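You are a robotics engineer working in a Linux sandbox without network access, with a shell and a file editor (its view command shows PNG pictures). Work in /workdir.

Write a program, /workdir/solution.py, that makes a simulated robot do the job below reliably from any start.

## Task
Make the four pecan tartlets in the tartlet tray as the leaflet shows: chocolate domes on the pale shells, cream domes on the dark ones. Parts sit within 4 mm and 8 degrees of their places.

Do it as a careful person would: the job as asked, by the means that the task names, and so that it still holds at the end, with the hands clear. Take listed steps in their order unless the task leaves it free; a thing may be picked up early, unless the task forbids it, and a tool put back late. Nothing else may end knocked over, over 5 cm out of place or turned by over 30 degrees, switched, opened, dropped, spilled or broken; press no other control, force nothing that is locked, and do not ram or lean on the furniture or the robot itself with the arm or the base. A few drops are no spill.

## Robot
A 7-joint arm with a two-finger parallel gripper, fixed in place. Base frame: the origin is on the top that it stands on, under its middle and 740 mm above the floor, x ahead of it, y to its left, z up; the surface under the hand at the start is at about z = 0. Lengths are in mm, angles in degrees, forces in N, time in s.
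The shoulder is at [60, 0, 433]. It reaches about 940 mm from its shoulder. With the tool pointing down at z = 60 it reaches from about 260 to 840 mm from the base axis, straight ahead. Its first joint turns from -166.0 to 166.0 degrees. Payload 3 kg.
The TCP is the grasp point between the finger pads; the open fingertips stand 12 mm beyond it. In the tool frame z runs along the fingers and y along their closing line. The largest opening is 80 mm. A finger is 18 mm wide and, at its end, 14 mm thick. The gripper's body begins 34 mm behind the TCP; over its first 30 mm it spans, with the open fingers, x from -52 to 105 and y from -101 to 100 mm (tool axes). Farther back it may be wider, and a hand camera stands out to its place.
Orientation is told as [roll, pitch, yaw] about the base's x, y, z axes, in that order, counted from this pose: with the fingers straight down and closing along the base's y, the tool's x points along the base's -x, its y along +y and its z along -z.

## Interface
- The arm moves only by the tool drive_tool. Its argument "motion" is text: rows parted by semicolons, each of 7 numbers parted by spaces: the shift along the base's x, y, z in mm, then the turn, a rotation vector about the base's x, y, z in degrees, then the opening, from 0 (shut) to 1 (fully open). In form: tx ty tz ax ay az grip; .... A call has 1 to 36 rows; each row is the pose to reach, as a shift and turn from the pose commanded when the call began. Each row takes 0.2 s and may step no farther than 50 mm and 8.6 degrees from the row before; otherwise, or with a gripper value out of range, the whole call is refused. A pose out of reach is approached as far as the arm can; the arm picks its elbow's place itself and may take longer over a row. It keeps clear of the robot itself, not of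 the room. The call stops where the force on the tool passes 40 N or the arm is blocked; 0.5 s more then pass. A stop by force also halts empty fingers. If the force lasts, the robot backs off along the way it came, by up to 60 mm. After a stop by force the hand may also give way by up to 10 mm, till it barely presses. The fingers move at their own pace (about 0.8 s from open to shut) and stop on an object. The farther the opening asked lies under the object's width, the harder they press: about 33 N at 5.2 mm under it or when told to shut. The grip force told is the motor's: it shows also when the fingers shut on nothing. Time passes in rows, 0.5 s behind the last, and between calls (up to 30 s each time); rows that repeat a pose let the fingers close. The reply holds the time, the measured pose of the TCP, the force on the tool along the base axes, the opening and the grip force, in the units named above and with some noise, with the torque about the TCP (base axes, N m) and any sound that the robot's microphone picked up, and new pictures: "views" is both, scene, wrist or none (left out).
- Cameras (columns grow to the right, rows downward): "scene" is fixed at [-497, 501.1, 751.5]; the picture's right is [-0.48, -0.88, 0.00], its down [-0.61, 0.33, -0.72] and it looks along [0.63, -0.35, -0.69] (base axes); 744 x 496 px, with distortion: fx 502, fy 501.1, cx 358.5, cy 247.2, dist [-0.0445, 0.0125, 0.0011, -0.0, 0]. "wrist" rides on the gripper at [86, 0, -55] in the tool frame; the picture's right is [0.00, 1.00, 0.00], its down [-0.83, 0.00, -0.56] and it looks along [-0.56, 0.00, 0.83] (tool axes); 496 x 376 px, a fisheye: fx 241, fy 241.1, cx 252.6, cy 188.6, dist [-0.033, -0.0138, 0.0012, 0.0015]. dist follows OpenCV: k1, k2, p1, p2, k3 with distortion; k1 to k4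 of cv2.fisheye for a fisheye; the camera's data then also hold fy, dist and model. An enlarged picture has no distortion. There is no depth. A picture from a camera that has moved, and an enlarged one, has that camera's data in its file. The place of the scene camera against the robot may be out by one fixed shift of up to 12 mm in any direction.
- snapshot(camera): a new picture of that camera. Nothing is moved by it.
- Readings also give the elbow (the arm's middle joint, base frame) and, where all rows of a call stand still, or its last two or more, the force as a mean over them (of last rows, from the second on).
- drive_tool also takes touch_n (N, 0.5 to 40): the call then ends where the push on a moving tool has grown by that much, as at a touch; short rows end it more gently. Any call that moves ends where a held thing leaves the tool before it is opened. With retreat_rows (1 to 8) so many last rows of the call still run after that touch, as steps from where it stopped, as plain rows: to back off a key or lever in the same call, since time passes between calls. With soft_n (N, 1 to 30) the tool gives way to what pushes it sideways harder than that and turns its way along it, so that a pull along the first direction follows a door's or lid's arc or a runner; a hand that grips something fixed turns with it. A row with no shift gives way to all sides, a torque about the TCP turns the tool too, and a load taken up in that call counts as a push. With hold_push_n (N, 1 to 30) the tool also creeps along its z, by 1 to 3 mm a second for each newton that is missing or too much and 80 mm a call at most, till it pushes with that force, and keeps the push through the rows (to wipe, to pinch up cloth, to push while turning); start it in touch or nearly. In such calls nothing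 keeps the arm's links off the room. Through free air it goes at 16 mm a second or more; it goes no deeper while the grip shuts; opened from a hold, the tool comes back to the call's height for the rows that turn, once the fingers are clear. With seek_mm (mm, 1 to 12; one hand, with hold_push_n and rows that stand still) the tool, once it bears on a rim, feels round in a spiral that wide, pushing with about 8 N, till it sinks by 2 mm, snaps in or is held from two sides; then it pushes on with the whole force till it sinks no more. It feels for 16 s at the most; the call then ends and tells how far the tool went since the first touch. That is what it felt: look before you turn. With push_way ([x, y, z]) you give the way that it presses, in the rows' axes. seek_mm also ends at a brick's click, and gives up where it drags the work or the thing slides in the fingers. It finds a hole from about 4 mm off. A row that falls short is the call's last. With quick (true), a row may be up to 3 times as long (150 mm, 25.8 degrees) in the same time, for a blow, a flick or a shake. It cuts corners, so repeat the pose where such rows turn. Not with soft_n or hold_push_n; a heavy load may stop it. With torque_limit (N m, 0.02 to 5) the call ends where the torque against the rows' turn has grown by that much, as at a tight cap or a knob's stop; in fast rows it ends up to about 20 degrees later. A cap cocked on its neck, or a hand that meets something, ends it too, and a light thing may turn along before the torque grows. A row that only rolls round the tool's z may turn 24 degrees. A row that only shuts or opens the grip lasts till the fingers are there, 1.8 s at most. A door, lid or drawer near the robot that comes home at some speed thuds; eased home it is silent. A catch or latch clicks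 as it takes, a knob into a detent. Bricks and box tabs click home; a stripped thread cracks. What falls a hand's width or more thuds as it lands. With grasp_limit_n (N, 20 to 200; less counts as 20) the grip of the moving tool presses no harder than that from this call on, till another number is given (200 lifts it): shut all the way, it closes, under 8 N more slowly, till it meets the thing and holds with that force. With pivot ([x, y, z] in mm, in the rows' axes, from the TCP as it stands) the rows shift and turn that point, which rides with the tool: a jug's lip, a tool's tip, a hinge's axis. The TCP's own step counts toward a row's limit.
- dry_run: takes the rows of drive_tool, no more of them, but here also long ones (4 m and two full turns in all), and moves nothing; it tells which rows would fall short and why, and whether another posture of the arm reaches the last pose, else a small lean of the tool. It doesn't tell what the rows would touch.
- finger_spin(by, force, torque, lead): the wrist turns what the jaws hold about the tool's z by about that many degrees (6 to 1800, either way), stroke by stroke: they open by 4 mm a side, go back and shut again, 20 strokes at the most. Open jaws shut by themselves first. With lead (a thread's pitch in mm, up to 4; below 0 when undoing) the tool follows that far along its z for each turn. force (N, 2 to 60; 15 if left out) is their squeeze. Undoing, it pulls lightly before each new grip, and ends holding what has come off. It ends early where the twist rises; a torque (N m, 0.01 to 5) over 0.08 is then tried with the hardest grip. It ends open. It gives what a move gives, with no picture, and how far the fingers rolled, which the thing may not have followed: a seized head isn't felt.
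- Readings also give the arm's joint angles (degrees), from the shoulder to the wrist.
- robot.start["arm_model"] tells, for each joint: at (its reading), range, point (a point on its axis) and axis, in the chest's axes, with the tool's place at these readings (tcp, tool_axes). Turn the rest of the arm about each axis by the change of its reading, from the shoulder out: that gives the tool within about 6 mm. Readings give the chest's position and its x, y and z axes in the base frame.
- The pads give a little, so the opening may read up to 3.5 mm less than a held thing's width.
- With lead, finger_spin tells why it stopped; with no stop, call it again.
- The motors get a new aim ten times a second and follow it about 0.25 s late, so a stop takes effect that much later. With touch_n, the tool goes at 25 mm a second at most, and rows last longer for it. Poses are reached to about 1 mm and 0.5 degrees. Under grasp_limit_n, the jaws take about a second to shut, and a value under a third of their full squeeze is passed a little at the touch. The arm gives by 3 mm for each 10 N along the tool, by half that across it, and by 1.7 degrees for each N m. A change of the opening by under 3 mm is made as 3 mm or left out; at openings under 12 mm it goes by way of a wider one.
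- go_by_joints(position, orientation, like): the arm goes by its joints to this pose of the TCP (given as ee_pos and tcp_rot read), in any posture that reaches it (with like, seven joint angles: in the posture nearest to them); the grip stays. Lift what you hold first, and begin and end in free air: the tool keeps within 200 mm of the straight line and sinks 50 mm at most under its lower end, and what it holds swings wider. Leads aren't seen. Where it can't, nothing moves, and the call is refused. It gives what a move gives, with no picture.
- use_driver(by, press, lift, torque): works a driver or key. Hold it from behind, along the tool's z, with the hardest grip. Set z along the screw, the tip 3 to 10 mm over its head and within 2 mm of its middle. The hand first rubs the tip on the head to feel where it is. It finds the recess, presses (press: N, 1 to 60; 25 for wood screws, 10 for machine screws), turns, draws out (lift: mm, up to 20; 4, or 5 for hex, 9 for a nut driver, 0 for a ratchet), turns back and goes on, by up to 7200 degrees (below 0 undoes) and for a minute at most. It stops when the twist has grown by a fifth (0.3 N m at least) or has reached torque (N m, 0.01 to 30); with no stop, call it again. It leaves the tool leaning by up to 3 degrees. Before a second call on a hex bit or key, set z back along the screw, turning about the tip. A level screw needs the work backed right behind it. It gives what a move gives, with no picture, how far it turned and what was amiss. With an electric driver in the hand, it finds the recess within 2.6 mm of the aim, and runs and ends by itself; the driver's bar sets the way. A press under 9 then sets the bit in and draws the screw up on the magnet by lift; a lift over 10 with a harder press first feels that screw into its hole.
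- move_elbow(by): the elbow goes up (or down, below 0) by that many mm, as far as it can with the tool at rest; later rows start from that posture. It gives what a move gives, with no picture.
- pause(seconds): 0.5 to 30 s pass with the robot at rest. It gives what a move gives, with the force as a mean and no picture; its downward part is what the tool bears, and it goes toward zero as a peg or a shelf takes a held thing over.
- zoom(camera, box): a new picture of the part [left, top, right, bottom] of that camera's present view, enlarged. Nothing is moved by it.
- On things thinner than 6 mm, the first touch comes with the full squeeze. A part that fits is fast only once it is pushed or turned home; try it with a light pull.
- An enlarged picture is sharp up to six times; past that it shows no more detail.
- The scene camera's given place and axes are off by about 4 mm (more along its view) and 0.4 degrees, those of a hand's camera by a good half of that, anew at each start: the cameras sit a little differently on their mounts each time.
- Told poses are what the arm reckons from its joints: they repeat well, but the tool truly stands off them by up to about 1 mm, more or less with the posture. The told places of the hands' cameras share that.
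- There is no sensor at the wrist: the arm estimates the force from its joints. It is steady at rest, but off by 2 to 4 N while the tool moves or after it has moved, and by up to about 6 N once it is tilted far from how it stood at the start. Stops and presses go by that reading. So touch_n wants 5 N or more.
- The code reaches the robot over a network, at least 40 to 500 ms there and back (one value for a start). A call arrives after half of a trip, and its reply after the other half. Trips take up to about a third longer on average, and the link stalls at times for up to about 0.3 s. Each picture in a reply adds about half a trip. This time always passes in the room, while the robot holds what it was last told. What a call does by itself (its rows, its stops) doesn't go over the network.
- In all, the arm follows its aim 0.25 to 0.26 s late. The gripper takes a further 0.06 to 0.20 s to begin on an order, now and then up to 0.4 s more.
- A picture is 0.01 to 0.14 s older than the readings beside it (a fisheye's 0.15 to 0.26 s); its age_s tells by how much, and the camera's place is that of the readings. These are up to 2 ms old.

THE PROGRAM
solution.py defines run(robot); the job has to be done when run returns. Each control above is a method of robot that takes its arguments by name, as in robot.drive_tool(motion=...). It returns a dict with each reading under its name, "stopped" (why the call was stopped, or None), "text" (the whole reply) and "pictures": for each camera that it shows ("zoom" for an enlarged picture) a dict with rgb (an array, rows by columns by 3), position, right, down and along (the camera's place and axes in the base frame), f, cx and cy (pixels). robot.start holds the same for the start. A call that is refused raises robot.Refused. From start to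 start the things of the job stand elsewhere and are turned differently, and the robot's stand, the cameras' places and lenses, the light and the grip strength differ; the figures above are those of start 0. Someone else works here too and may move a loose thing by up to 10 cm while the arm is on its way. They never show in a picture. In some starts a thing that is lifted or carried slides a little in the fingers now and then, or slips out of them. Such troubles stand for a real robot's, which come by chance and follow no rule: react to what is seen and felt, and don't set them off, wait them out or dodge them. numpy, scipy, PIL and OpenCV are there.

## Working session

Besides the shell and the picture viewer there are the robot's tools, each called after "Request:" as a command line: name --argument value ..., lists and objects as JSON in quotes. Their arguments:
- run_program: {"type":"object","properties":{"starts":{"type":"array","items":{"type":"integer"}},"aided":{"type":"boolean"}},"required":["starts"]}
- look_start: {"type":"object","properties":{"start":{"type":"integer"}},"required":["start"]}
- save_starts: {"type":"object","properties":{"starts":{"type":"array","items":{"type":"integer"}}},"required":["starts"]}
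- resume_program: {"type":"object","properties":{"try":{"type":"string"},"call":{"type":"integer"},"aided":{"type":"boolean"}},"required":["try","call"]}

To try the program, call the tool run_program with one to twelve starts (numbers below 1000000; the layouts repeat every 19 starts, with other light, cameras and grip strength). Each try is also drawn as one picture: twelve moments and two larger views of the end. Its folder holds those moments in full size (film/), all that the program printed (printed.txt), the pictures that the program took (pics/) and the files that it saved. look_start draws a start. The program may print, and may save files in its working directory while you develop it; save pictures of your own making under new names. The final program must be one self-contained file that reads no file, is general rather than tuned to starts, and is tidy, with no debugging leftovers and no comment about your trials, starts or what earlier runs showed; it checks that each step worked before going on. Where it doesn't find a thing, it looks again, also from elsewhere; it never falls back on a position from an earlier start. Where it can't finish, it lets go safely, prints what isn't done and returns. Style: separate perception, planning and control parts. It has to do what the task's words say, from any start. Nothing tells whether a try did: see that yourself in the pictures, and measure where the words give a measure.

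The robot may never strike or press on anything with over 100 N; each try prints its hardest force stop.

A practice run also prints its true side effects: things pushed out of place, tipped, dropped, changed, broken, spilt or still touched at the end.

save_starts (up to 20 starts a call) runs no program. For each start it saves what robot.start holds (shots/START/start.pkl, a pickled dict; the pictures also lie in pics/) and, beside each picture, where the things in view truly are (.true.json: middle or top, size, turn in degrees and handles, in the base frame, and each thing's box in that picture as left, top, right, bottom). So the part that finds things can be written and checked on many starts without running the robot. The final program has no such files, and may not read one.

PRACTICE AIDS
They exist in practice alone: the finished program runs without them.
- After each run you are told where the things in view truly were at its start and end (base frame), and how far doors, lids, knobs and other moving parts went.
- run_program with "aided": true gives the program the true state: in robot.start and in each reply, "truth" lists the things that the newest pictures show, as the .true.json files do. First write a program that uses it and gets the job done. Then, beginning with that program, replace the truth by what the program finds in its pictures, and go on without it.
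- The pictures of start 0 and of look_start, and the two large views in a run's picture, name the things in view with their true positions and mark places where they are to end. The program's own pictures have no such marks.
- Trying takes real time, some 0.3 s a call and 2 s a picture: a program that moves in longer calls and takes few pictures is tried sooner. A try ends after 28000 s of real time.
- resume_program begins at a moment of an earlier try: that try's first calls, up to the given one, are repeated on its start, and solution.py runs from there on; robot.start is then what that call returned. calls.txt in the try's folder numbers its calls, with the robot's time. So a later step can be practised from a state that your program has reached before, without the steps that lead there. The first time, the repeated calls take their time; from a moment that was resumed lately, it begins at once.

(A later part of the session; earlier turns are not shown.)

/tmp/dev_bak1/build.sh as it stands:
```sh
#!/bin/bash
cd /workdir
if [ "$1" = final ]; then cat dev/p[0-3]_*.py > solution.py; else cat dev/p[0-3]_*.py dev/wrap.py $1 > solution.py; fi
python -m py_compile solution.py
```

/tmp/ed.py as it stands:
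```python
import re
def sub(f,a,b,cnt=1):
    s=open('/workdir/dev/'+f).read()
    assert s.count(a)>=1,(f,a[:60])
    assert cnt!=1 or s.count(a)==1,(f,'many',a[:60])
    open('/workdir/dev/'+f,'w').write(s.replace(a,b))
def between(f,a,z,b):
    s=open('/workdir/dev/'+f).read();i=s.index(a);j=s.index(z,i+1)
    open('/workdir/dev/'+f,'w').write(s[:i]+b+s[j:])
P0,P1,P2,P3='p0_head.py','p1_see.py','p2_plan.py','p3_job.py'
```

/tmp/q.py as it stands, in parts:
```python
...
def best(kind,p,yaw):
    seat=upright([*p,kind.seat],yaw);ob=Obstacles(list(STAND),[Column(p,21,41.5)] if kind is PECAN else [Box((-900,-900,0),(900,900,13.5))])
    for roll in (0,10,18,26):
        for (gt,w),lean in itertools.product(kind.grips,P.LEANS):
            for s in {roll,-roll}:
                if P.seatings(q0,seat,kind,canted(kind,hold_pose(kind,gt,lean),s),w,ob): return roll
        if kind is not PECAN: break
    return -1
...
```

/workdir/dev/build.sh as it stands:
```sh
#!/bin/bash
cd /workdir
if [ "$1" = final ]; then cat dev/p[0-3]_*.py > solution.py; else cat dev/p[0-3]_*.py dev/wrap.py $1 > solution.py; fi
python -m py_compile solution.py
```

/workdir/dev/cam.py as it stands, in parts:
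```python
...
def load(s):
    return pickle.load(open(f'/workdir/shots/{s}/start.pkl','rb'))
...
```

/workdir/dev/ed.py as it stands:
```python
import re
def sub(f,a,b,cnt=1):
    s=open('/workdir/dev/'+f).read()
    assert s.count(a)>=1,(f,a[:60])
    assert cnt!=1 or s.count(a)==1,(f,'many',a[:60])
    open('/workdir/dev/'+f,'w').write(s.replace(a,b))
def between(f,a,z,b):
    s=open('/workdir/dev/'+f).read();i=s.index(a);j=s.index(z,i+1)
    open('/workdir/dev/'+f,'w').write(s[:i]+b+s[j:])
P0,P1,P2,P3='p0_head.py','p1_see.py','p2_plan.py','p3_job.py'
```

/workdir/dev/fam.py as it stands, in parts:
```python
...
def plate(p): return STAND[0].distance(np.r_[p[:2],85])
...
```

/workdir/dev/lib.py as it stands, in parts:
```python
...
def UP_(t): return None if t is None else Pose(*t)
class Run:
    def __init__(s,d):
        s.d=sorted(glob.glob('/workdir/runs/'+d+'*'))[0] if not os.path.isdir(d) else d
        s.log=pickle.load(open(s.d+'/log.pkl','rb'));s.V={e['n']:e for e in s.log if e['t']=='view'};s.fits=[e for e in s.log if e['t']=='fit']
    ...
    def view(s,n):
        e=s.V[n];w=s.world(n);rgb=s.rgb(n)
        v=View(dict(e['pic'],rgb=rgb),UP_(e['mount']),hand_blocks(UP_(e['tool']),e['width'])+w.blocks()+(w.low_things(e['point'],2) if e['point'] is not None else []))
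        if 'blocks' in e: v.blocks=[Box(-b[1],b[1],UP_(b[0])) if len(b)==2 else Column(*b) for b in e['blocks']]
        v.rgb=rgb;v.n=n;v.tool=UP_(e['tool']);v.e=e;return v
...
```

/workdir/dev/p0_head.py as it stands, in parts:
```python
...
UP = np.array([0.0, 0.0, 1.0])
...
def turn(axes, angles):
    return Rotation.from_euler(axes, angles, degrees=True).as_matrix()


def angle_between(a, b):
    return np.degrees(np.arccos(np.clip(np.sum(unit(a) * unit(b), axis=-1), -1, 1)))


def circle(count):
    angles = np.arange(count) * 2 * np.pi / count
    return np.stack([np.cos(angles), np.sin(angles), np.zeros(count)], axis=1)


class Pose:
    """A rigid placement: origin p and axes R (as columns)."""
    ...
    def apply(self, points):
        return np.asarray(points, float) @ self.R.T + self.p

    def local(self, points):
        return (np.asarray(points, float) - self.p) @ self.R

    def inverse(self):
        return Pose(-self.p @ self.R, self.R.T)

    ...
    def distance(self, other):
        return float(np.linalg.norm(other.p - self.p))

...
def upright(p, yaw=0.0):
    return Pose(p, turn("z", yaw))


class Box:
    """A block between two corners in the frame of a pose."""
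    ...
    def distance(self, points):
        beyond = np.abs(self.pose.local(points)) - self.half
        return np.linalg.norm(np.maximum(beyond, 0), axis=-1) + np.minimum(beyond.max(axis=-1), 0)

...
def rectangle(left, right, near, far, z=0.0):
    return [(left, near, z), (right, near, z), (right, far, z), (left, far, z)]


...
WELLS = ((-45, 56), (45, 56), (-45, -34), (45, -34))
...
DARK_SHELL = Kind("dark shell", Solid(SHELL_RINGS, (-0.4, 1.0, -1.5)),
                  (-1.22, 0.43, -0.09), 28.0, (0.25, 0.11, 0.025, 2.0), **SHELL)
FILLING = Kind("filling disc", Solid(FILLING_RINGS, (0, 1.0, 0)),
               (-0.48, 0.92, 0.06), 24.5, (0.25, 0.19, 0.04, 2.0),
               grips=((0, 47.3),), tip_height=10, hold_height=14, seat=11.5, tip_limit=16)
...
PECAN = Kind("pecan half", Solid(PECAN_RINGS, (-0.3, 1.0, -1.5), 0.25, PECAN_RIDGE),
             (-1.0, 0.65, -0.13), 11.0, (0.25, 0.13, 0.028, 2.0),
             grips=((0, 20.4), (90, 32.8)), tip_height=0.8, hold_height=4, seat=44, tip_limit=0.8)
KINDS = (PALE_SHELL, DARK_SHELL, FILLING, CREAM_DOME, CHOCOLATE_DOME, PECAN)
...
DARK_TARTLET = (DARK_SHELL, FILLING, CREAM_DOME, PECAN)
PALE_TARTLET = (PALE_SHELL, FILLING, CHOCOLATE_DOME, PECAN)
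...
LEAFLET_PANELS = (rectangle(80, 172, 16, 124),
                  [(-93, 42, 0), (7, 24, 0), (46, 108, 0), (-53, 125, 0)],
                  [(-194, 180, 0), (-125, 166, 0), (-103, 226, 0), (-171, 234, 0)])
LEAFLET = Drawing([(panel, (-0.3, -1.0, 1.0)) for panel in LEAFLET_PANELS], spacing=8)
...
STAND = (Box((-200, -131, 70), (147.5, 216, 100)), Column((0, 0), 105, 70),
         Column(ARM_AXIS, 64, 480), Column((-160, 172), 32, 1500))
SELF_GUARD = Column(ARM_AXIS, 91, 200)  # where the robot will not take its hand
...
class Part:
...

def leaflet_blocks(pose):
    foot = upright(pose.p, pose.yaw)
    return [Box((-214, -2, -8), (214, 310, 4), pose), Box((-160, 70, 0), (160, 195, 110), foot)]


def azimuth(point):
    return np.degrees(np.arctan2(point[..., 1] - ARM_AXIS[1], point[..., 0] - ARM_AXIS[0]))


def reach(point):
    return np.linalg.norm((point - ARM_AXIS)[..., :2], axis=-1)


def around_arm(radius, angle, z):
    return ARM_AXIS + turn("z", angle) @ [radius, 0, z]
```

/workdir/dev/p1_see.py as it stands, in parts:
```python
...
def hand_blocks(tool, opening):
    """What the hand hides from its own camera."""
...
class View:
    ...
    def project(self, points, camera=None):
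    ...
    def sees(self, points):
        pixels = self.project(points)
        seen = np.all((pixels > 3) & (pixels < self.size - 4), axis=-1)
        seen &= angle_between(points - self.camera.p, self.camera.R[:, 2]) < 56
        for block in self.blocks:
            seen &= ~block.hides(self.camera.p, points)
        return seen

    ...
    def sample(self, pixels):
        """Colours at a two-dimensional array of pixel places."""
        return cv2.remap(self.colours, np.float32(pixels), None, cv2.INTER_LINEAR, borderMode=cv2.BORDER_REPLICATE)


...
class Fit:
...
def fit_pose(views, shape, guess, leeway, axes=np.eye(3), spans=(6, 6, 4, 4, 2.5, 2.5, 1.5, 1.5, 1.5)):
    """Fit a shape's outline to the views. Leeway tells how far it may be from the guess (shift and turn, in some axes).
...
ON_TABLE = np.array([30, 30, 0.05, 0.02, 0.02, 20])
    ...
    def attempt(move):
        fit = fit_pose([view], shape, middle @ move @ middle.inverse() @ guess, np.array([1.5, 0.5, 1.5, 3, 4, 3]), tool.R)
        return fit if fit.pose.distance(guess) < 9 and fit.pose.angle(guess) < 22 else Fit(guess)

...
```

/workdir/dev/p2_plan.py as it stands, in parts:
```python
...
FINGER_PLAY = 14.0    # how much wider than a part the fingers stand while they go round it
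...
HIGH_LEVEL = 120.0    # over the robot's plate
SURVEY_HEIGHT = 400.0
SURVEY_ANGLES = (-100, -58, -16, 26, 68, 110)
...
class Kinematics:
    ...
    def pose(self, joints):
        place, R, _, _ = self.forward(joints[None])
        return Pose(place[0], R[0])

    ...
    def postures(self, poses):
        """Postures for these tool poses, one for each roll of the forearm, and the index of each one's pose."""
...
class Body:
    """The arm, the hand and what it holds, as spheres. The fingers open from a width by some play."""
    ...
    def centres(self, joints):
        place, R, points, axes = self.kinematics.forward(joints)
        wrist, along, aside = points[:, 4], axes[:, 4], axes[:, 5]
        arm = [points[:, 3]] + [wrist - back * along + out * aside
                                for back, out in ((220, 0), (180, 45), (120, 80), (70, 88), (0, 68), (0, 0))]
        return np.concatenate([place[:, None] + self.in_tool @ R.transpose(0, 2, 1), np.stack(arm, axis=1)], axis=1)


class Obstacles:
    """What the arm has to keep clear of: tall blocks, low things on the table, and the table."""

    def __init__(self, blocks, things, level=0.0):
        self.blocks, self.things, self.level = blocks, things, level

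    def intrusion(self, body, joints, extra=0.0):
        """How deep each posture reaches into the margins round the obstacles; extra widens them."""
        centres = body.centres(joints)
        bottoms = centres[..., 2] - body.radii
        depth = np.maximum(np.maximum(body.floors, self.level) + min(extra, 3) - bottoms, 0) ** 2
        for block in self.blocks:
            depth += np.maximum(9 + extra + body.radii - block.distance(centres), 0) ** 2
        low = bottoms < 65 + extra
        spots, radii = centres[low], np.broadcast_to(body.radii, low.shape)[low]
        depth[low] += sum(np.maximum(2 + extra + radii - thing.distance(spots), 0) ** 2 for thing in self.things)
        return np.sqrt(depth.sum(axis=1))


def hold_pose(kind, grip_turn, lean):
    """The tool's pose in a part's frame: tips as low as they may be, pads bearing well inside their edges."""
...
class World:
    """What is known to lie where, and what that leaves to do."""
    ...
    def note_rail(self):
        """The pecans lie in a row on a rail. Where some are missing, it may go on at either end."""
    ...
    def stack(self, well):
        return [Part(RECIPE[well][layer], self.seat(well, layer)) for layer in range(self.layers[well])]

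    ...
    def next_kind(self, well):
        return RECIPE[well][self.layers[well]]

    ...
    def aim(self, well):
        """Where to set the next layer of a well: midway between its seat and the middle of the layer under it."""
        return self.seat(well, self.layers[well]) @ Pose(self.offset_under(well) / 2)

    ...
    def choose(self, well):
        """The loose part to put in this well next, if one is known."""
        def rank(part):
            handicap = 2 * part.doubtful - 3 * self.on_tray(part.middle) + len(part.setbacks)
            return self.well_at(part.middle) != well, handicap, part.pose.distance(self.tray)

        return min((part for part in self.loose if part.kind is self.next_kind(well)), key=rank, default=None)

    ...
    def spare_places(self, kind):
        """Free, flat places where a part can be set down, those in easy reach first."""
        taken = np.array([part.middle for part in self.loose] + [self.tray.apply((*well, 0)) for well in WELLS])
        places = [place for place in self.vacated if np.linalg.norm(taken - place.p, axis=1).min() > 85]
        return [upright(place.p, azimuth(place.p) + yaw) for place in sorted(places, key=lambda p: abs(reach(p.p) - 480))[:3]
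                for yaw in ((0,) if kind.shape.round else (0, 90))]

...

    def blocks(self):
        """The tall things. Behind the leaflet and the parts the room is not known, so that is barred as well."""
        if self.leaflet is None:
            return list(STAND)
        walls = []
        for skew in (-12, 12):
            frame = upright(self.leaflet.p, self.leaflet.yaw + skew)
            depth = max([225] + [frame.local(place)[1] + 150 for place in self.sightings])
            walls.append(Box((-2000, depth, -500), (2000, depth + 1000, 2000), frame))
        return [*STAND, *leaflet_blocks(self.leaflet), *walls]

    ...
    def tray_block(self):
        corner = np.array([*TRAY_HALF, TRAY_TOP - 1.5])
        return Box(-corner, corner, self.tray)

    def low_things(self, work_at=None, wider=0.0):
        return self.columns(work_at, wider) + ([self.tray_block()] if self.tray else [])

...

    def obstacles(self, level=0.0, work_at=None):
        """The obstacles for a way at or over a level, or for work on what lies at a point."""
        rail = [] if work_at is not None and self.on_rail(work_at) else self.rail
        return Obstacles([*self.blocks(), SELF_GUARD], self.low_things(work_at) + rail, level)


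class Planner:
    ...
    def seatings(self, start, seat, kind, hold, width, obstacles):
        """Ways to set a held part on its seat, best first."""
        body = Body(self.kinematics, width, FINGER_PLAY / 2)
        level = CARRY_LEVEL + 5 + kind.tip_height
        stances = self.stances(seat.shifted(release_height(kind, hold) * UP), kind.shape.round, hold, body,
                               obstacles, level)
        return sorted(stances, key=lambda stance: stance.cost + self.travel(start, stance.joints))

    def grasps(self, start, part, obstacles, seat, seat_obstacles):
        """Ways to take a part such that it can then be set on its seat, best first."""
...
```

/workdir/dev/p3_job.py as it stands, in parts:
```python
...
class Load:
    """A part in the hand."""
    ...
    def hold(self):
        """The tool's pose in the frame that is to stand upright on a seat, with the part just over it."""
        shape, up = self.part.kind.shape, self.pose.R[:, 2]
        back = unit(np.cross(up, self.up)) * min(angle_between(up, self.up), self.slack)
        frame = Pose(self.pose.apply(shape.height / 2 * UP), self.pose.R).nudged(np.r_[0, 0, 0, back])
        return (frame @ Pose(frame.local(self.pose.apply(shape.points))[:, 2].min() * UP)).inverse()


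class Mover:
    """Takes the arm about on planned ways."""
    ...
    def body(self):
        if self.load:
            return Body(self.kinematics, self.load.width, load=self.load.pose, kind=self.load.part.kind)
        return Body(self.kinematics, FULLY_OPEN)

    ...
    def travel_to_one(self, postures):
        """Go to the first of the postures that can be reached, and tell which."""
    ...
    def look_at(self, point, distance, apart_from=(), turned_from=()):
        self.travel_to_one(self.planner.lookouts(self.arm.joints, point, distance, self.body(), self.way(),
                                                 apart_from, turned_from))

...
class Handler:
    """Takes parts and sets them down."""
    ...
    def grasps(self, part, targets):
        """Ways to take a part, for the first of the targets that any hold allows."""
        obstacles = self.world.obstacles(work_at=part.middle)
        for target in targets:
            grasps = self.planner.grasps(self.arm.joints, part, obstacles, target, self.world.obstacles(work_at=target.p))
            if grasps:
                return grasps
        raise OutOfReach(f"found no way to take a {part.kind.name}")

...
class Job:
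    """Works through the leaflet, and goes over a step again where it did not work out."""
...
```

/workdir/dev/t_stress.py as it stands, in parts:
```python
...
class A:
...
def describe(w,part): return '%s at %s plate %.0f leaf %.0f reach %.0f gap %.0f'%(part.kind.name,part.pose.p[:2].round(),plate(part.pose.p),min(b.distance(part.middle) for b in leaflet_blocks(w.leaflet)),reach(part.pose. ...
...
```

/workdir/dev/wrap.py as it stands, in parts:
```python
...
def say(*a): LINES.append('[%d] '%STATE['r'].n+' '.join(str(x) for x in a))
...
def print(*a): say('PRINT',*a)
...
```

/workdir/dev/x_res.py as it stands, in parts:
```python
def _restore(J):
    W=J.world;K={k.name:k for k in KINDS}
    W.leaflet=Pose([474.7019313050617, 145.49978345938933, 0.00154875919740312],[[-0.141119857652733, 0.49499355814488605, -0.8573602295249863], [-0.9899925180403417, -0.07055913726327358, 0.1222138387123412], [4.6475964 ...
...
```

```bash
cd /workdir/dev; cat > mk_lay.py <<'E'
from lib import *
out={}
for d in sorted(glob.glob('/workdir/runs/04[1-6]_*')):
    n=int(d.split('start')[1])%19
    if n in out or not os.path.exists(d+'/log.pkl'): continue
    R=Run(d);e=next(e for e in R.V.values() if 'confirm' in e['stack'])
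    if len(e['loose'])==16: out[n]=dict(tray=e['tray'],leaflet=e['leaflet'],loose=e['loose'])
pickle.dump(out,open('/workdir/dev/layouts.pkl','wb'));print(sorted(out))
E
python mk_lay.py; cat > t_move.py <<'E'
from fam import *
from t_stress import A,describe
LAY=pickle.load(open('/workdir/dev/layouts.pkl','rb'));KK={k.name:k for k in KINDS}
def world(n):
    e=LAY[n];w=World();w.tray=UP_(e['tray']);w.leaflet=UP_(e['leaflet']);w.loose=[Part(KK[k],UP_(p)) for k,p in e['loose']]
    w.sightings=[p.middle for p in w.loose];w.note_rail();w.tray_home=w.tray.p;w.vacated=[upright(around_arm(480,azimuth(w.tray.p)+a,0)) for a in(-50,50)];return w
def case(seed):
    rng=np.random.default_rng(seed);n=rng.choice(sorted(LAY));w=world(n);foot=Box((-210,0,-99),(210,195,99),upright(w.leaflet.p,w.leaflet.yaw))
    while True:
        part=w.loose[rng.integers(16)];r=part.kind.shape.radius
        if part.kind is PECAN: continue
        q=part.pose.p+turn('z',rng.uniform(0,360))[:,0]*rng.uniform(50,100)
        if (plate(q)>r+5 or plate(q)>0 and rng.random()<.5) and reach(q)<840 and foot.distance(q)>r+5 and w.tray_block().distance(q)>r+5 and w.rail[0].distance(q)>r+5 and all(o is part or np.linalg.norm((o.pose.p-q)[:2])>o.kind.shape.radius+r+5 for o in w.loose): break
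    part.pose=upright(q);w.sightings.append(part.middle)
    L=[l for l in range(4) if part.kind in(DARK_TARTLET[l],PALE_TARTLET[l])][0];w.layers=dict.fromkeys(WELLS,L)
    w.loose=[p for p in w.loose if p.kind not in DARK_TARTLET[:L]+PALE_TARTLET[:L]]
    return n,w,part,foot.distance(q)-r
if __name__=='__main__':
  tight=0
  for seed in range(int(sys.argv[1]),int(sys.argv[2])):
    n,w,part,gap=case(seed)
    if gap>60 and plate(part.pose.p)>70 and reach(part.pose.p)<780 and min(t.distance(part.middle) for t in w.low_things(part.middle))-part.kind.shape.radius>15: continue
    tight+=1;a=A();m=Mover(a,w,K);P=m.planner;well=next(x for x in WELLS if w.next_kind(x) is part.kind);aim=w.aim(well)
    try:
        st='look';m.look_at(part.middle,170);st='grasp'
        h=Handler.__new__(Handler);h.mover,h.arm,h.world,h.planner=m,a,w,P
        g=h.grasps(part,[aim,*w.spare_places(part.kind)]);st='go';g=g[m.travel_to_one([x.joints for x in g])]
        w.loose.remove(part);m.load=Load(part,g.hold.inverse(),g.width);st='carry'
        for t in [aim,*w.spare_places(part.kind)]:
            ss=P.seatings(a.joints,t,part.kind,m.load.hold,g.width,w.obstacles(work_at=t.p))
            if ss: m.travel_to_one([x.joints for x in ss]);break
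    except OutOfReach as e: print(seed,'lay',n,st,describe(w,part),'leafgap %.0f'%gap,upright(w.leaflet.p,w.leaflet.yaw).local(part.pose.p)[:2].round(),flush=True)
  print('tight',tight)
E
(timeout 560 python t_move.py 0 400 > /tmp/m0.txt & timeout 560 python t_move.py 400 800 > /tmp/m1.txt; wait); cat /tmp/m0.txt /tmp/m1.txt
```

```text
[0, 1, 2, 3, 4, 5, 6, 7, 8, 9, 10, 11, 12, 13, 14, 16, 17, 18]
38 lay 4 grasp chocolate dome at [ 254. -430.] plate 318 leaf 49 reach 472 gap 88 leafgap 9 [240.  64.]
165 lay 10 grasp filling disc at [ 629. -602.] plate 674 leaf 91 reach 828 gap 156 leafgap 51 [-285.   80.]
tight 70
494 lay 10 grasp filling disc at [ 646. -589.] plate 677 leaf 97 reach 831 gap 145 leafgap 67 [-301.   66.]
711 lay 6 grasp dark shell at [485. 590.] plate 503 leaf 43 reach 727 gap 107 leafgap 16 [-254.   36.]
tight 60
```

```bash
cd /workdir/dev; python - <<'E'
from lib import *
o=[]
for d in sorted(glob.glob('/workdir/runs/04[1-8]_*')):
    if not os.path.exists(d+'/log.pkl'): continue
    R=Run(d);T=[t for e in R.V.values() for t in e['truth'] or [] if t['name']=='leaflet']
    if T:
        L=UP_(list(R.V.values())[-1]['leaflet']);o.append([*upright(L.p,L.yaw).local(T[0]['centre'])[:2],(T[0]['yaw']-L.yaw+90)%180-90]);sz=T[0]['size']
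o=np.array(o);print(len(o),o.mean(0),o.std(0),o.min(0),o.max(0),sz)
from ed import *
sub(P2,'''    def __init__(self, blocks, things, level=0.0):
        self.blocks, self.things, self.level = blocks, things, level
''','''    def __init__(self, blocks, things, level=0.0, margin=MARGINS[0]):
        self.blocks, self.things, self.level, self.margin = blocks, things, level, margin
''')
sub(P2,"np.maximum(9 + extra + body.radii - block.distance","np.maximum(self.margin + extra + body.radii - block.distance")
sub(P2,"def obstacles(self, level=0.0, work_at=None):","def obstacles(self, level=0.0, work_at=None, margin=MARGINS[0]):")
sub(P2,"self.low_things(work_at) + rail, level)","self.low_things(work_at) + rail, level, margin)")
sub(P2,"SURVEY_HEIGHT =","MARGINS = (9.0, 4.0, 0.0)  # round the blocks of the tall things; the smaller ones are for a part in a corner\nSURVEY_HEIGHT =")
sub(P3,'''        obstacles = self.world.obstacles(work_at=part.middle)
        for target in targets:
''','''        for margin, target in itertools.product(MARGINS, targets):
            obstacles = self.world.obstacles(work_at=part.middle, margin=margin)
''')
E
cat > t_move2.py <<'E'
from t_move import *
def one(w,part):
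    a=A();m=Mover(a,w,K);P=m.planner;well=next(x for x in WELLS if w.layers[x]<4 and w.next_kind(x) is part.kind);aim=w.aim(well);t0=time.time()
    try:
        st='look';m.look_at(part.middle,170);st='grasp'
        h=Handler.__new__(Handler);h.mover,h.arm,h.world,h.planner=m,a,w,P
        g=h.grasps(part,[aim,*w.spare_places(part.kind)]);st='go';n=len(g);g=g[m.travel_to_one([x.joints for x in g])]
        w.loose.remove(part);m.load=Load(part,g.hold.inverse(),g.width);st='carry'
        ss=P.seatings(a.joints,aim,part.kind,m.load.hold,g.width,w.obstacles(work_at=aim.p));m.travel_to_one([x.joints for x in ss])
        print('ok',n,g.joints.round(),'%.0fs'%(time.time()-t0))
    except OutOfReach as e: print(st,describe(w,part),'%.0fs'%(time.time()-t0))
for seed in (38,165,494,711): one(*case(seed)[1:3])
R=Run('048_start101');w=R.world(149);part=Part(DARK_SHELL,upright([492,585,0]));w.loose.append(part);w.sightings=[p.middle for p in w.loose];one(w,part)
E
python t_move2.py
```

```text
26 [-1.8 97.5  1.4] [2.2 5.4 0.9] [-6.6 81.2 -1.9] [  3.1 103.2   2.4] [420.0, 193.0, 265.0]
ok 4 [ -94.   41.   21.  127.   21.   30. -140.] 4s
grasp filling disc at [ 629. -602.] plate 674 leaf 91 reach 828 gap 156 4s
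ok 1 [ -50.   81.    7.   48.   -0.   30. -200.] 3s
ok 17 [ 57.  72.  -4.  56.  -0.  64. -19.] 3s
ok 5 [55. 76. -1. 47. -0. 69. -6.] 3s
```

```bash
cd /workdir/dev; cat > t_leaf2.py <<'E'
from lib import *
acc=0;cnt=0;X,Y=np.meshgrid(np.arange(-230,230,.5),np.arange(320,-20,-.5));G=np.stack([X,Y,0*X],-1);D=[]
for d in sorted(glob.glob('/workdir/runs/04[1-6]_*')):
    if not os.path.exists(d+'/log.pkl'): continue
    R=Run(d);T=[t for e in R.V.values() for t in e['truth'] or [] if t['name']=='leaflet']
    if not T: continue
    last=list(R.V.values())[-1];L=UP_(last['leaflet']);yaw=L.yaw+(T[0]['yaw']-L.yaw+90)%180-90
    TL=Pose(upright([*T[0]['centre'][:2],0],yaw).apply([0,-96.5,0]),turn('xz',[60,yaw]));views=[]
    for n,e in R.V.items():
        if 'first_survey' in e['stack'] or 'calibrate' in e['stack']:
            v=R.view(n);v.centre=v.centre+0.55;v.camera=v.told@UP_(last['mount']);v.blocks=hand_blocks(v.tool,80)+list(STAND);v.survey='first_survey' in e['stack'];views.append(v)
            P=TL.apply(G[::4,::4]);m=v.sees(P)&(angle_between(v.camera.p-P,TL.R[:,2])<60)
            m=cv2.resize(np.float32(m),X.shape[::-1])[...,None]
            acc=acc+m*cv2.remap(np.float32(v.rgb),np.float32(v.project(TL.apply(G))),None,cv2.INTER_LINEAR);cnt=cnt+m
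    f=fit_pose(views,LEAFLET,L,ON_TABLE,spans=(14,10,7,5,4));U=upright(TL.p,yaw)
    print(d[-8:],U.local(L.p)[:2],'%.1f'%(L.yaw-yaw),'refit',U.local(f.pose.p)[:2],'%.1f sup %.2f'%(f.pose.yaw-yaw,f.support))
im=np.uint8(acc/np.maximum(cnt,1e-3)).copy()
for p in LEAFLET_PANELS: cv2.polylines(im,[np.int32([((x+230)*2,(320-y)*2) for x,y,_ in p])],True,(255,0,255),1)
cv2.rectangle(im,(40,2*(320-305)),(880,640),(255,0,0),1)
cv2.imwrite('/tmp/a.png',im[...,::-1])
E
python t_leaf2.py
```

```text
_start21 [ 0.1 -1.8] -1.7 refit [-1.1  1.1] -1.6 sup 0.63
_start23 [ 0.8 -0.8] -1.6 refit [0.8 1.9] -1.6 sup 0.62
_start24 [-3.6 -3.9] -1.1 refit [-0.4  1.5] -1.5 sup 0.67
_start28 [-0.1  4.4] 1.9 refit [1.3 3. ] 2.0 sup 0.43
_start31 [-0.7 -4.4] -2.1 refit [-0.3  2. ] -2.4 sup 0.65
_start33 [-0.1 -4.8] -1.8 refit [ 0.3 -0.7] -1.6 sup 0.64
_start35 [-0.8 -4.1] -1.6 refit [-0.2  0.7] -1.7 sup 0.61
_start36 [-2.2 15.3] -1.2 refit [ 0.5 12.7] -1.4 sup 0.46
_start38 [-2.5 -1.3] -2.0 refit [-0.5  1. ] -1.9 sup 0.69
_start40 [-3.1 -1.3] -1.8 refit [-1.2  1.1] -1.9 sup 0.64
_start43 [ 1.1 -5.4] -1.3 refit [0.5 0.5] -1.1 sup 0.70
_start45 [ 1.4 -0.5] -1.7 refit [-0.5 -1.1] -0.7 sup 0.57
_start49 [-1.8 -3.4] -2.0 refit [-1.2  2.5] -2.4 sup 0.66
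_start50 [ 2.6 -0.4] -2.4 refit [0.8 1.9] -2.4 sup 0.65
_start52 [ 3.2 -6.5] 0.1 refit [ 1.2 -3. ] 0.4 sup 0.60
_start56 [-2.2 -5.6] -0.3 refit [-0.4 -0.8] -1.4 sup 0.65
_start57 [-2.4 -1.6] -1.9 refit [-1.5  1.6] -1.7 sup 0.71
_start70 [-1.4 -1.2] -1.9 refit [-0.4  1.8] -1.7 sup 0.64
_start58 [0.3 3.4] -1.9 refit [2.3 1.1] -2.2 sup 0.62
_start60 [-2.4 -6.7] -2.1 refit [-4.8 -1.8] -1.9 sup 0.53
_start62 [-1.8 -3. ] -1.2 refit [-0.1  2. ] -1.3 sup 0.68
_start73 [ 1.  -3.5] -1.8 refit [-3.7 -2. ] -1.2 sup 0.59
_start74 [-0.5 -3.3] -1.6 refit [-0.7  1.2] -1.4 sup 0.65
_start76 [2.6 0.7] -1.7 refit [0.1 2.1] -1.8 sup 0.70
_start82 [-2.2 15.3] -1.3 refit [-1.  11.8] -0.4 sup 0.43
```

View /tmp/a.png

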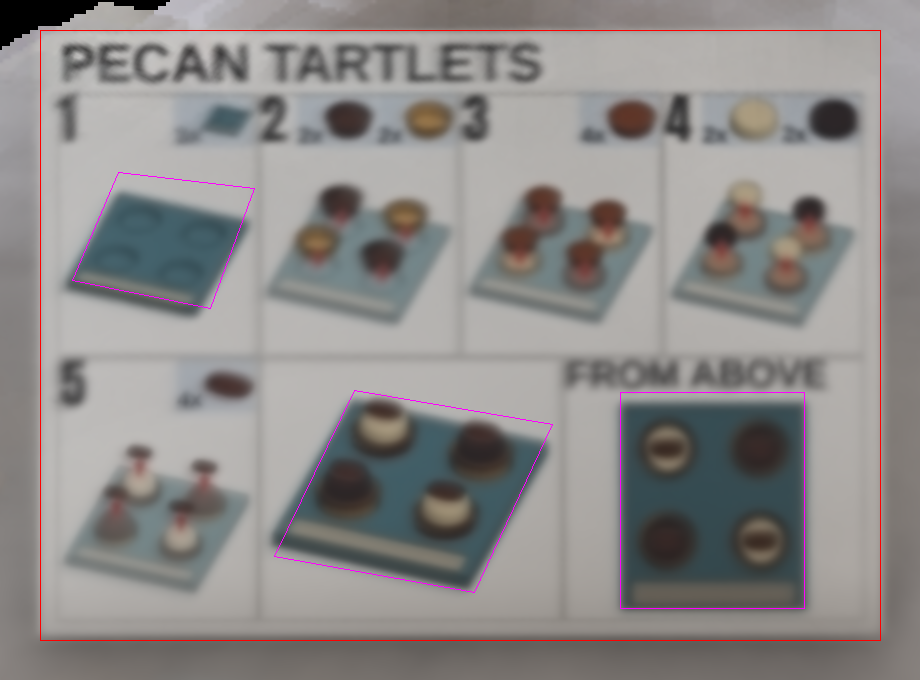

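```bash
cd /workdir/dev; python - <<'E'
from ed import *
between(P0,"LEAFLET_PANELS = (","LEAFLET = Drawing",'''LEAFLET_PANELS = (rectangle(80.5, 172.5, 16, 118.5),
                  [(-94.5, 48.5, 0), (6, 24.5, 0), (45.5, 99, 0), (-51, 120.5, 0)],
                  [(-197.5, 176, 0), (-131, 161, 0), (-104.5, 210.5, 0), (-170, 224.5, 0)])
''')
E
sed -i 's/f=fit_pose(views,LEAFLET,L,ON_TABLE,spans=(14,10,7,5,4));U=upright(TL.p,yaw)/f=fit_pose(views,LEAFLET,L,ON_TABLE,spans=(14,10,7,5,4));U=upright(TL.p,yaw);L=find_leaflet([R.view(v.n) for v in views if v.survey and not v.e.update(blocks=[(( b.pose.p,b.pose.R),b.half) if isinstance(b,Box) else (b.centre,b.radius,b.top) for b in v.blocks])],last["table"])/' t_leaf2.py; python t_leaf2.py
```

```text
_start21 [ 0.1 -1. ] 0.1 refit [-1.7 -0.6] -0.1 sup 0.86
_start23 [2.1 7.7] 0.2 refit [-0.1  0.4] 0.3 sup 0.84
_start24 [-3.3 -1.8] 0.3 refit [-0.5 -0.5] -0.1 sup 0.84
_start28 [-2.   0.2] -0.0 refit [-1.1 -0.3] 0.5 sup 0.76
_start31 [-1.4 -3. ] -0.2 refit [-0.2 -0.2] -0.5 sup 0.89
_start33 [-1.7 -4.6] -0.0 refit [ 0.4 -1.9] 0.0 sup 0.84
_start35 [-1.5 -4. ] 0.4 refit [ 0.2 -0.6] 0.3 sup 0.87
_start36 [-2.4  2.9] 0.3 refit [ 0.7 13.4] -0.3 sup 0.49
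_start38 [-3.  -1.2] 0.1 refit [-0.1 -1.3] -0.1 sup 0.85
_start40 [-3.8 -1.2] -0.0 refit [-1.5 -0.7] -0.3 sup 0.87
_start43 [ 1.  -4.3] 0.3 refit [ 0.6 -1.3] 0.2 sup 0.89
_start45 [-1.4  3.3] 0.2 refit [-1.  -1.6] 0.1 sup 0.87
_start49 [-2.4 -3.3] 0.2 refit [-1.5  0.8] -0.1 sup 0.84
_start50 [ 1.8 -0.3] -0.5 refit [ 0.6 -0.3] -0.6 sup 0.88
_start52 [ 0.5 -1.4] 0.1 refit [ 0.4 -0.6] 0.0 sup 0.84
_start56 [-2.1 -3.2] 0.0 refit [-0.8 -2. ] -0.3 sup 0.87
_start57 [-2.8 -1.5] 0.1 refit [-1.  -0.9] 0.0 sup 0.87
_start70 [-2.5 -1.3] 0.0 refit [-0.5 -0.5] 0.1 sup 0.85
_start58 [-0.7  2.9] 0.0 refit [ 1.8 -0.4] -0.3 sup 0.87
_start60 [-2.9 -5.5] -0.3 refit [-3.5 -0.5] -0.1 sup 0.87
_start62 [-2.2 -1.8] 0.4 refit [ 0.1 -0. ] 0.1 sup 0.86
_start73 [ 0.3 -3.2] 0.2 refit [-2.8 -2.4] 0.9 sup 0.85
_start74 [-2.3 -3.6] 0.5 refit [-0.5 -1.3] 0.4 sup 0.80
_start76 [1.8 0. ] -0.2 refit [ 0.5 -0.2] -0.1 sup 0.84
_start82 [-1.7  1.9] 0.2 refit [-1.6 15.6] -1.8 sup 0.41
```

View /tmp/a.png

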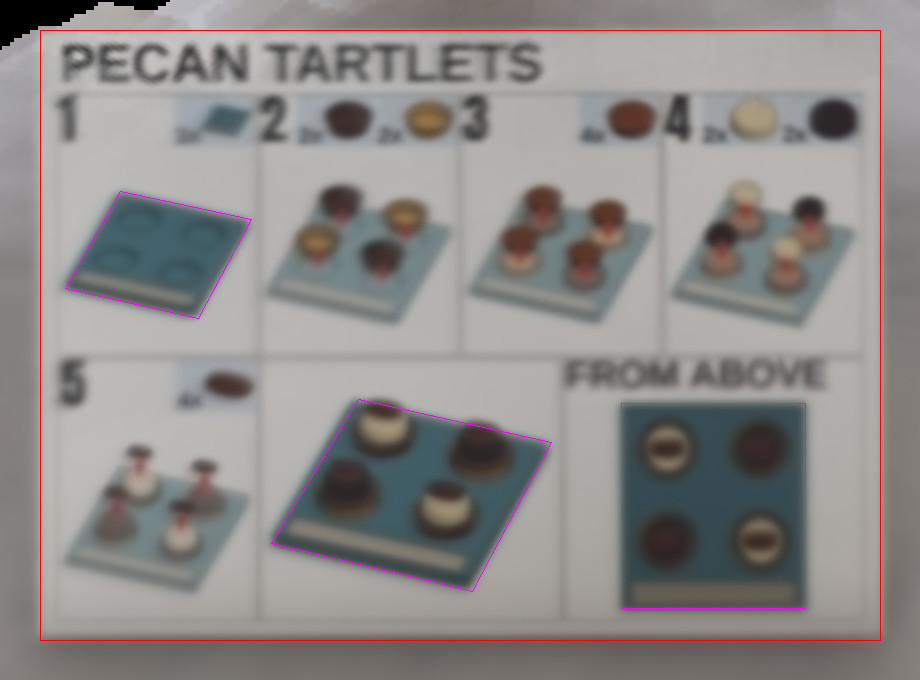

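```bash
cd /workdir/dev; python - <<'E'
from ed import *
sub(P2,'''    def __init__(self, blocks, things, level=0.0, margin=MARGINS[0]):
        self.blocks, self.things, self.level, self.margin = blocks, things, level, margin
''','''    def __init__(self, blocks, things, level=0.0):
        self.blocks, self.things, self.level = blocks, things, level
''')
sub(P2,"np.maximum(self.margin + extra + body.radii - block.distance","np.maximum(9 + extra + body.radii - block.distance")
sub(P2,"def obstacles(self, level=0.0, work_at=None, margin=MARGINS[0]):","def obstacles(self, level=0.0, work_at=None, closer=0.0):")
sub(P2,'''        """The obstacles for a way at or over a level, or for work on what lies at a point."""''','''        """The obstacles for a way at or over a level, or for work at a point, maybe closer to the leaflet than usual."""''')
sub(P2,"Obstacles([*self.blocks(), SELF_GUARD], self.low_things(work_at) + rail, level, margin)","Obstacles([*self.blocks(closer), SELF_GUARD], self.low_things(work_at) + rail, level)")
sub(P2,"    def blocks(self):","    def blocks(self, closer=0.0):")
sub(P2,"*leaflet_blocks(self.leaflet), *walls]","*leaflet_blocks(self.leaflet, closer), *walls]")
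sub(P2,"MARGINS = (9.0, 4.0, 0.0)  # round the blocks of the tall things; the smaller ones are for a part in a corner\n","")
sub(P0,'''def leaflet_blocks(pose):
    foot = upright(pose.p, pose.yaw)
    return [Box((-214, -2, -8), (214, 310, 4), pose), Box((-160, 70, 0), (160, 195, 110), foot)]''','''def leaflet_blocks(pose, narrower=0.0):
    foot, side = upright(pose.p, pose.yaw), 214 - narrower
    return [Box((-side, -2, -8), (side, 310, 4), pose), Box((-160, 70, 0), (160, 195, 110), foot)]''')
sub(P3,'''        for margin, target in itertools.product(MARGINS, targets):
            obstacles = self.world.obstacles(work_at=part.middle, margin=margin)
''','''        for closer, target in itertools.product((0, 5, 10), targets):
            obstacles = self.world.obstacles(work_at=part.middle, closer=closer)
''')
sub(P2,"maybe closer to the leaflet than usual","maybe closer by the leaflet's sides")
E
python t_move2.py; cat > x_lost.py <<'E'
E
cd ..; dev/build.sh; cat dev/mkresume.py; sed -n 140,150p runs/048_start101/calls.txt
```

```text
ok 4 [ -94.   41.   21.  127.   21.   30. -140.] 4s
grasp filling disc at [ 629. -602.] plate 674 leaf 91 reach 828 gap 156 4s
ok 1 [ -50.   81.    7.   48.   -0.   30. -200.] 2s
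ok 10 [55. 75. -1. 48. -0. 68. -5.] 3s
ok 5 [55. 76. -1. 47. -0. 69. -6.] 3s
"""mkresume.py run call body.py -> dev/x_res.py: the known state at that call, and a body that goes on from there"""
from lib import *
R=Run(sys.argv[1]);N=int(sys.argv[2]);n=max(m for m in R.V if m<=N);e=R.V[n];nx=R.V[min(m for m in R.V if m>N+1)]
first=next(v for v in R.V.values() if len(v['loose'])>10);T=alltruth([{'truth':v['truth'] or []} for v in list(R.V.values())[:8]])
vac=[(t['centre'][0],t['centre'][1],0 if t['centre'][2]<NAMES[t['name']].shape.height/2+2 else 6) for t in T if t['name'] in NAMES and t['name']!='pecan half' and (t.get('tilt') or 0)<1]
L=lambda p:'Pose(%s,%s)'%(p[0].tolist(),p[1].tolist())
s='\n\ndef _restore(J):\n    W=J.world;K={k.name:k for k in KINDS}\n'
s+='    W.leaflet=%s;W.tray=%s;W.tray_home=W.tray.p;J.eyes.mount=%s;J.scout.table=np.array(%s)\n'%(L(nx['leaflet']),L(nx['tray']),L(nx['mount']),nx['table'].tolist())
s+='    W.loose=[%s];W.note_rail();W.sightings=[p.middle for p in W.loose]\n'%','.join('Part(K[%r],%s)'%(k,L(p)) for k,p in first['loose'])
s+='    W.loose=[%s];W.layers=%r\n'%(','.join('Part(K[%r],%s)'%(k,L(p)) for k,p in nx['loose']),nx['layers'])
s+='    W.vacated=[Pose(p) for p in %r]\n'%[list(map(float,v)) for v in vac]
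st=pickle.load(open(sorted(glob.glob('/workdir/shots/*/start.pkl'))[0],'rb'));J=lambda x:json.dumps(x,default=lambda a:a.tolist())
s+='_K0=Kinematics.__init__\ndef _K1(s,start): _K0(s,start if "arm_model" in start else %s)\nKinematics.__init__=_K1\n'%J({k:st[k] for k in('arm_model','chest position','chest axes')})
open('/workdir/dev/x_res.py','w').write(s+open(sys.argv[3]).read());print(nx['layers'],[k for k,p in nx['loose']],len(vac))
140 181.2 s go_by_joints
141 182.3 s pause
142 182.3 s snapshot
143 182.4 s zoom
144 184.3 s go_by_joints
145 185.3 s pause
146 185.4 s zoom
147 187.7 s go_by_joints
148 188.8 s pause
149 188.8 s snapshot
150 191.7 s go_by_joints
```

```bash
cd /workdir/dev; cat b_draw.py; cat > b_lost.py <<'E'
def _work(J):
    _restore(J);J.tray_tended=True
    J.attempt(J.scout.search,DARK_SHELL,np.array([406,629,10.]))
    say('AFTER SEARCH',[(p.kind.name,p.pose.p) for p in J.world.loose if p.kind is DARK_SHELL])
    J.attempt(J.add_layer,WELLS[0],J.world.choose(WELLS[0]))
    lost=next(p for p in J.world.loose if p.kind is FILLING);J.world.loose.remove(lost)
    J.world.lacks=lambda k:True
    n=STATE['r'].n;J.attempt(J.scout.search,FILLING,J.world.tray.p);say('FULL SEARCH calls',STATE['r'].n-n,[(p.kind.name[:6],np.int32(p.pose.p),p.doubtful) for p in J.world.loose])
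Job.work=_work
E
python mkresume.py 048_start101 149 b_lost.py; cd ..; dev/build.sh dev/x_res.py
```

```text
STATE['cap']=420
def _work(self):
    _restore(self);S,H,W=self.scout,self.handler,self.world
    TT=lambda:[(np.round(t['centre']),t['yaw']) for t in STATE['r'].truth or [] if t['name']=='tartlet tray']
    for way in([60,0,0],[-30,20,0]):
        W.tray_home=W.tray.p+way
        say('PRINT before',W.tray.p,W.tray.yaw,TT());self.attempt(H.draw_tray_back);say('PRINT after',W.tray.p,W.tray.yaw,TT())
    self.build();self.audit();self.attempt(self.leave)
Job.work=_work
{(-45, 56): 0, (45, 56): 1, (-45, -34): 1, (45, -34): 1} ['chocolate dome', 'chocolate dome', 'pecan half', 'cream dome', 'cream dome', 'pecan half', 'pecan half', 'pecan half', 'filling disc', 'filling disc', 'filling disc', 'filling disc'] 8
```

Request:
resume_program --try "048_start101" --call 149 --aided true

```text
start 101: the program ran to its end; ended at 404 s after 155 calls; force stops 0; side effects: none; picture: runs/049_start101/film.png
truly, at the start (base frame, mm): tartlet tray middle [272.0, 222.0, 8.0], turned -89.0 degrees; plain tartlet shell middle [160.0, 606.0, 15.0], turned -132.0 degrees; pecan filling disc middle [282.0, 582.0, 14.0], turned 60.0 degrees; chocolate dome middle [335.0, -98.0, 13.0], turned -44.0 degrees; pecan half middle [189.0, 2.0, 19.0], turned -87.0 degrees; cocoa tartlet shell middle [218.0, 391.0, 16.0], turned -81.0 degrees; pecan filling disc middle [146.0, 500.0, 11.0], turned 91.0 degrees; bourbon cream dome middle [262.0, -191.0, 15.0], turned -88.0 degrees; pecan half middle [188.0, -73.0, 19.0], turned -95.0 degrees; cocoa tartlet shell middle [406.0, 629.0, 10.0], turned -104.0 degrees; pecan filling disc middle [347.0, 487.0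, 14.0], turned -95.0 degrees; pecan half middle [187.0, -147.0, 19.0], turned -87.0 degrees; plain tartlet shell middle [101.0, 288.0, 10.0], turned -94.0 degrees; pecan filling disc middle [393.0, 721.0, 8.0], turned 41.0 degrees; chocolate dome middle [238.0, -267.0, 15.0], turned -180.0 degrees; pecan half middle [185.0, -222.0, 19.0], turned -95.0 degrees
truly, at the end (base frame, mm): tartlet tray middle [272.0, 222.0, 8.0], turned -89.0 degrees; plain tartlet shell middle [328.0, 177.0, 17.0], turned -103.0 degrees; pecan filling disc middle [282.0, 582.0, 14.0], turned 60.0 degrees; chocolate dome middle [335.0, -98.0, 13.0], turned -44.0 degrees; pecan half middle [189.0, 2.0, 19.0], turned -87.0 degrees; cocoa tartlet shell middle [238.0, 176.0, 17.0], turned -4.0 degrees; pecan filling disc middle [146.0, 500.0, 11.0], turned 91.0 degrees; bourbon cream dome middle [262.0, -191.0, 15.0], turned -88.0 degrees; pecan half middle [188.0, -73.0, 19.0], turned -95.0 degrees; cocoa tartlet shell middle [492.0, 585.0, 10.0], turned -103.0 degrees; pecan filling disc middle [347.0, 487.0, 14.0], turned -95.0 degrees; pecan half middle [187.0, -147.0, 19.0], turned -87.0 degrees; plain tartlet shell middle [237.0, 265.0, 17.0], turned -108.0 degrees; pecan filling disc middle [393.0, 721.0, 8.0], turned 41.0 degrees; chocolate dome middle [238.0, -267.0, 15.0], turned -180.0 degrees; pecan half middle [185.0, -222.0, 19.0], turned -95.0 degrees
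TRUE - 1.3 1.4 0.9 | - - - - | - - - - | - - - -
calls 155 real 87 cpu 20 layers [0, 1, 1, 1] troubles 5
```

```bash
cd /workdir; cut -c1-900 runs/049_start101/log.txt | grep -v "tray sup" | head -40; cd dev; python - <<'E'
from lib import *
R=Run('049_start101');print([(n,np.int32(e['tool'][0]).tolist()) for n,e in R.V.items() if 'comb' in e['stack']])
E
```

```text
[3] AFTER SEARCH [('dark shell', array([494.6, 582.6,   3. ]))]
[7] locate 1 sup 0.94/0.94 at [493.2 585.1   3. ] tilt 1.8 d 1.4/1.8 err [0.9 0.2 2.5] T 0  
[7] == grasps dark shell [493. 585.   0.] 0
[7] == grasps dark shell [493. 585.   0.] 0
[7] == grasps dark shell [493. 585.   0.] 0
[7] == grasps dark shell [493. 585.   0.] 0
[7] == grasps dark shell [493. 585.   0.] 0
[7] == grasps dark shell [493. 585.   0.] 0
[7] == grasps dark shell [493. 585.   0.] 0
[7] == grasps dark shell [493. 585.   0.] 0
[7] == grasps dark shell [493. 585.   0.] 0
[7] == grasps dark shell [493. 585.   0.] 0
[7] == grasps dark shell [493. 585.   0.] 0
[7] == grasps dark shell [493. 585.   0.] 0
[7] PRINT found no way to take a dark shell
[25] search_stack 1 sup 0.38/0.38 at [236.1 269.   17.6] tilt 1.0 d 6.8/1.0 
[29] search_stack 1 sup 0.78/0.78 at [242.9 180.2  11.3] tilt 16.8 d 5.3/16.8 
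[33] search_stack 1 sup 1.00/1.00 at [327.4 175.8  40.5] tilt 1.6 d 29.1/1.6 
[152] FULL SEARCH calls 145 [('chocol', array([ 237, -267,    3], dtype=int32), False), ('chocol', array([ 333, -100,    3], dtype=int32), False), ('pecan ', array([ 186, -221,   14], dtype=int32), False), ('cream ', array([ 263, -192,    3], dtype=int32), False), ('cream ', array([ 135, -294,    3], dtype=int32), False), ('pecan ', array([ 186, -145,   14], dtype=int32), False), ('pecan ', array([187, -69,  14], dtype=int32), False), ('pecan ', array([188,   7,  14], dtype=int32), False), ('fillin', array([344, 482,   3], dtype=int32), False), ('fillin', array([281, 579,   3], dtype=int32), False), ('fillin', array([394, 720,   3], dtype=int32), False), ('dark s', array([493, 584,   0], dtype=int32), False), ('fillin', array([242, 180,  11], dtype=int32), False), ('fillin', array([327, 175,  40], dtype=int32), False), ('fillin', array([145, 499,   3], dtype=int32), False), ('fillin', ar
[155] PRINT not done at the well (-45, 56): dark shell, filling disc, cream dome, pecan half
[155] PRINT not done at the well (45, 56): filling disc, chocolate dome, pecan half
[155] PRINT not done at the well (-45, -34): filling disc, chocolate dome, pecan half
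[155] PRINT not done at the well (45, -34): filling disc, cream dome, pecan half
[(3, [359, 656, 240]), (11, [299, 268, 230]), (14, [312, 149, 222]), (18, [187, 265, 238]), (57, [299, 268, 230]), (60, [311, 149, 222]), (64, [187, 265, 238]), (67, [276, 173, 335]), (70, [99, 274, 239]), (73, [252, 405, 251]), (76, [363, 174, 230]), (79, [490, 76, 219]), (82, [49, 373, 293]), (85, [322, 402, 244]), (88, [397, 0, 231]), (92, [50, 454, 245]), (96, [463, 0, 293]), (99, [277, -123, 335]), (102, [404, -100, 245]), (106, [447, 522, 244]), (112, [224, -314, 230]), (117, [149, 544, 244]), (121, [499, 648, 201]), (125, [171, 653, 245]), (131, [304, -299, 245]), (136, [303, 722, 244]), (143, [149, -354, 245]), (152, [472, 701, 245])]
```

```bash
cd /workdir/dev; cat > t_tex.py <<'E'
from lib import *
O={}
def speck(view,pose):
    pts=pose.apply(15*UP+np.linspace(2,13,12)[:,None,None]*circle(60))
    scale=view.focal[0]/view.camera.distance(pose)
    fine,broad=(cv2.GaussianBlur(view.colours[...,0],(0,0),b*scale) for b in(0.9,2.5))
    px=np.float32(view.project(pts));c=view.sample(px).reshape(-1,3)
    return cv2.remap(fine-broad,px,None,cv2.INTER_LINEAR).std(),*np.median(c,0)
for d in sorted(glob.glob('/workdir/runs/04[1-6]_*')):
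    if not os.path.exists(d+'/log.pkl'): continue
    R=Run(d)
    for f in R.fits:
        if f['who']=='inspect' and len(f['views'])==1 and f['kind'][0] in('pale shell','dark shell','filling disc'):
            v=R.view(f['views'][0]);p=UP_(f['pose']);s=np.array(speck(v,upright([*p.p[:2],11.5])));s[1:]-=v.e['table']
            O.setdefault(f['kind'][0],[]).append(s)
np.set_printoptions(precision=3)
for k,v in O.items(): print(k,len(v));print(np.percentile(v,[0,2,50,98,100],axis=0).T)
E
python t_tex.py; cat > t_leafgrasp3.py <<'E'
from fam import *
R=Run('048_start101');w=R.world(149);P=Planner(K);w.sightings=[p.middle for p in w.loose]
for q in([493,585],[496,583]):
  part=Part(DARK_SHELL,upright([*q,0]));O=w.obstacles(work_at=part.middle);best=[]
  for lean in(-8,-12,-15,-18,-22,12,15,18):
    hold=hold_pose(part.kind,0,lean);body=Body(K,57,FINGER_PLAY);yaws=list(range(0,360,5));J,I=K.postures([part.pose@upright((0,0,0),y)@hold for y in yaws])
    C=body.centres(J);D=np.array([(b.distance(C)-body.radii).min(1) for b in O.blocks]).min(0);k=D.argmax();best.append('%d: %d %.1f'%(lean,yaws[I[k]],D[k]))
  print(q,best)
E
python t_leafgrasp3.py
```

```text
dark shell 90
[[ 0.006  0.006  0.009  0.011  0.012]
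 [-1.34  -1.299 -1.032 -0.867 -0.778]
 [ 0.375  0.377  0.398  0.419  0.423]
 [-0.105 -0.104 -0.098 -0.095 -0.094]]
pale shell 90
[[ 0.008  0.009  0.01   0.012  0.014]
 [-0.79  -0.707 -0.442 -0.163 -0.103]
 [ 0.741  0.751  0.77   0.79   0.799]
 [ 0.096  0.099  0.108  0.123  0.125]]
filling disc 180
[[ 0.029  0.031  0.035  0.037  0.038]
 [-0.738 -0.7   -0.499 -0.211 -0.117]
 [ 0.798  0.877  0.998  1.041  1.043]
 [ 0.028  0.05   0.092  0.116  0.121]]
[493, 585] ['-8: 70 2.8', '-12: 65 6.6', '-15: 65 10.4', '-18: 130 -8.9', '-22: 150 -11.2', '12: 230 -3.9', '15: 225 -2.3', '18: 295 -5.0']
[496, 583] ['-8: 65 1.7', '-12: 65 6.6', '-15: 65 8.5', '-18: 125 -9.5', '-22: 130 -11.1', '12: 225 -4.9', '15: 220 -4.0', '18: 290 -7.0']
```

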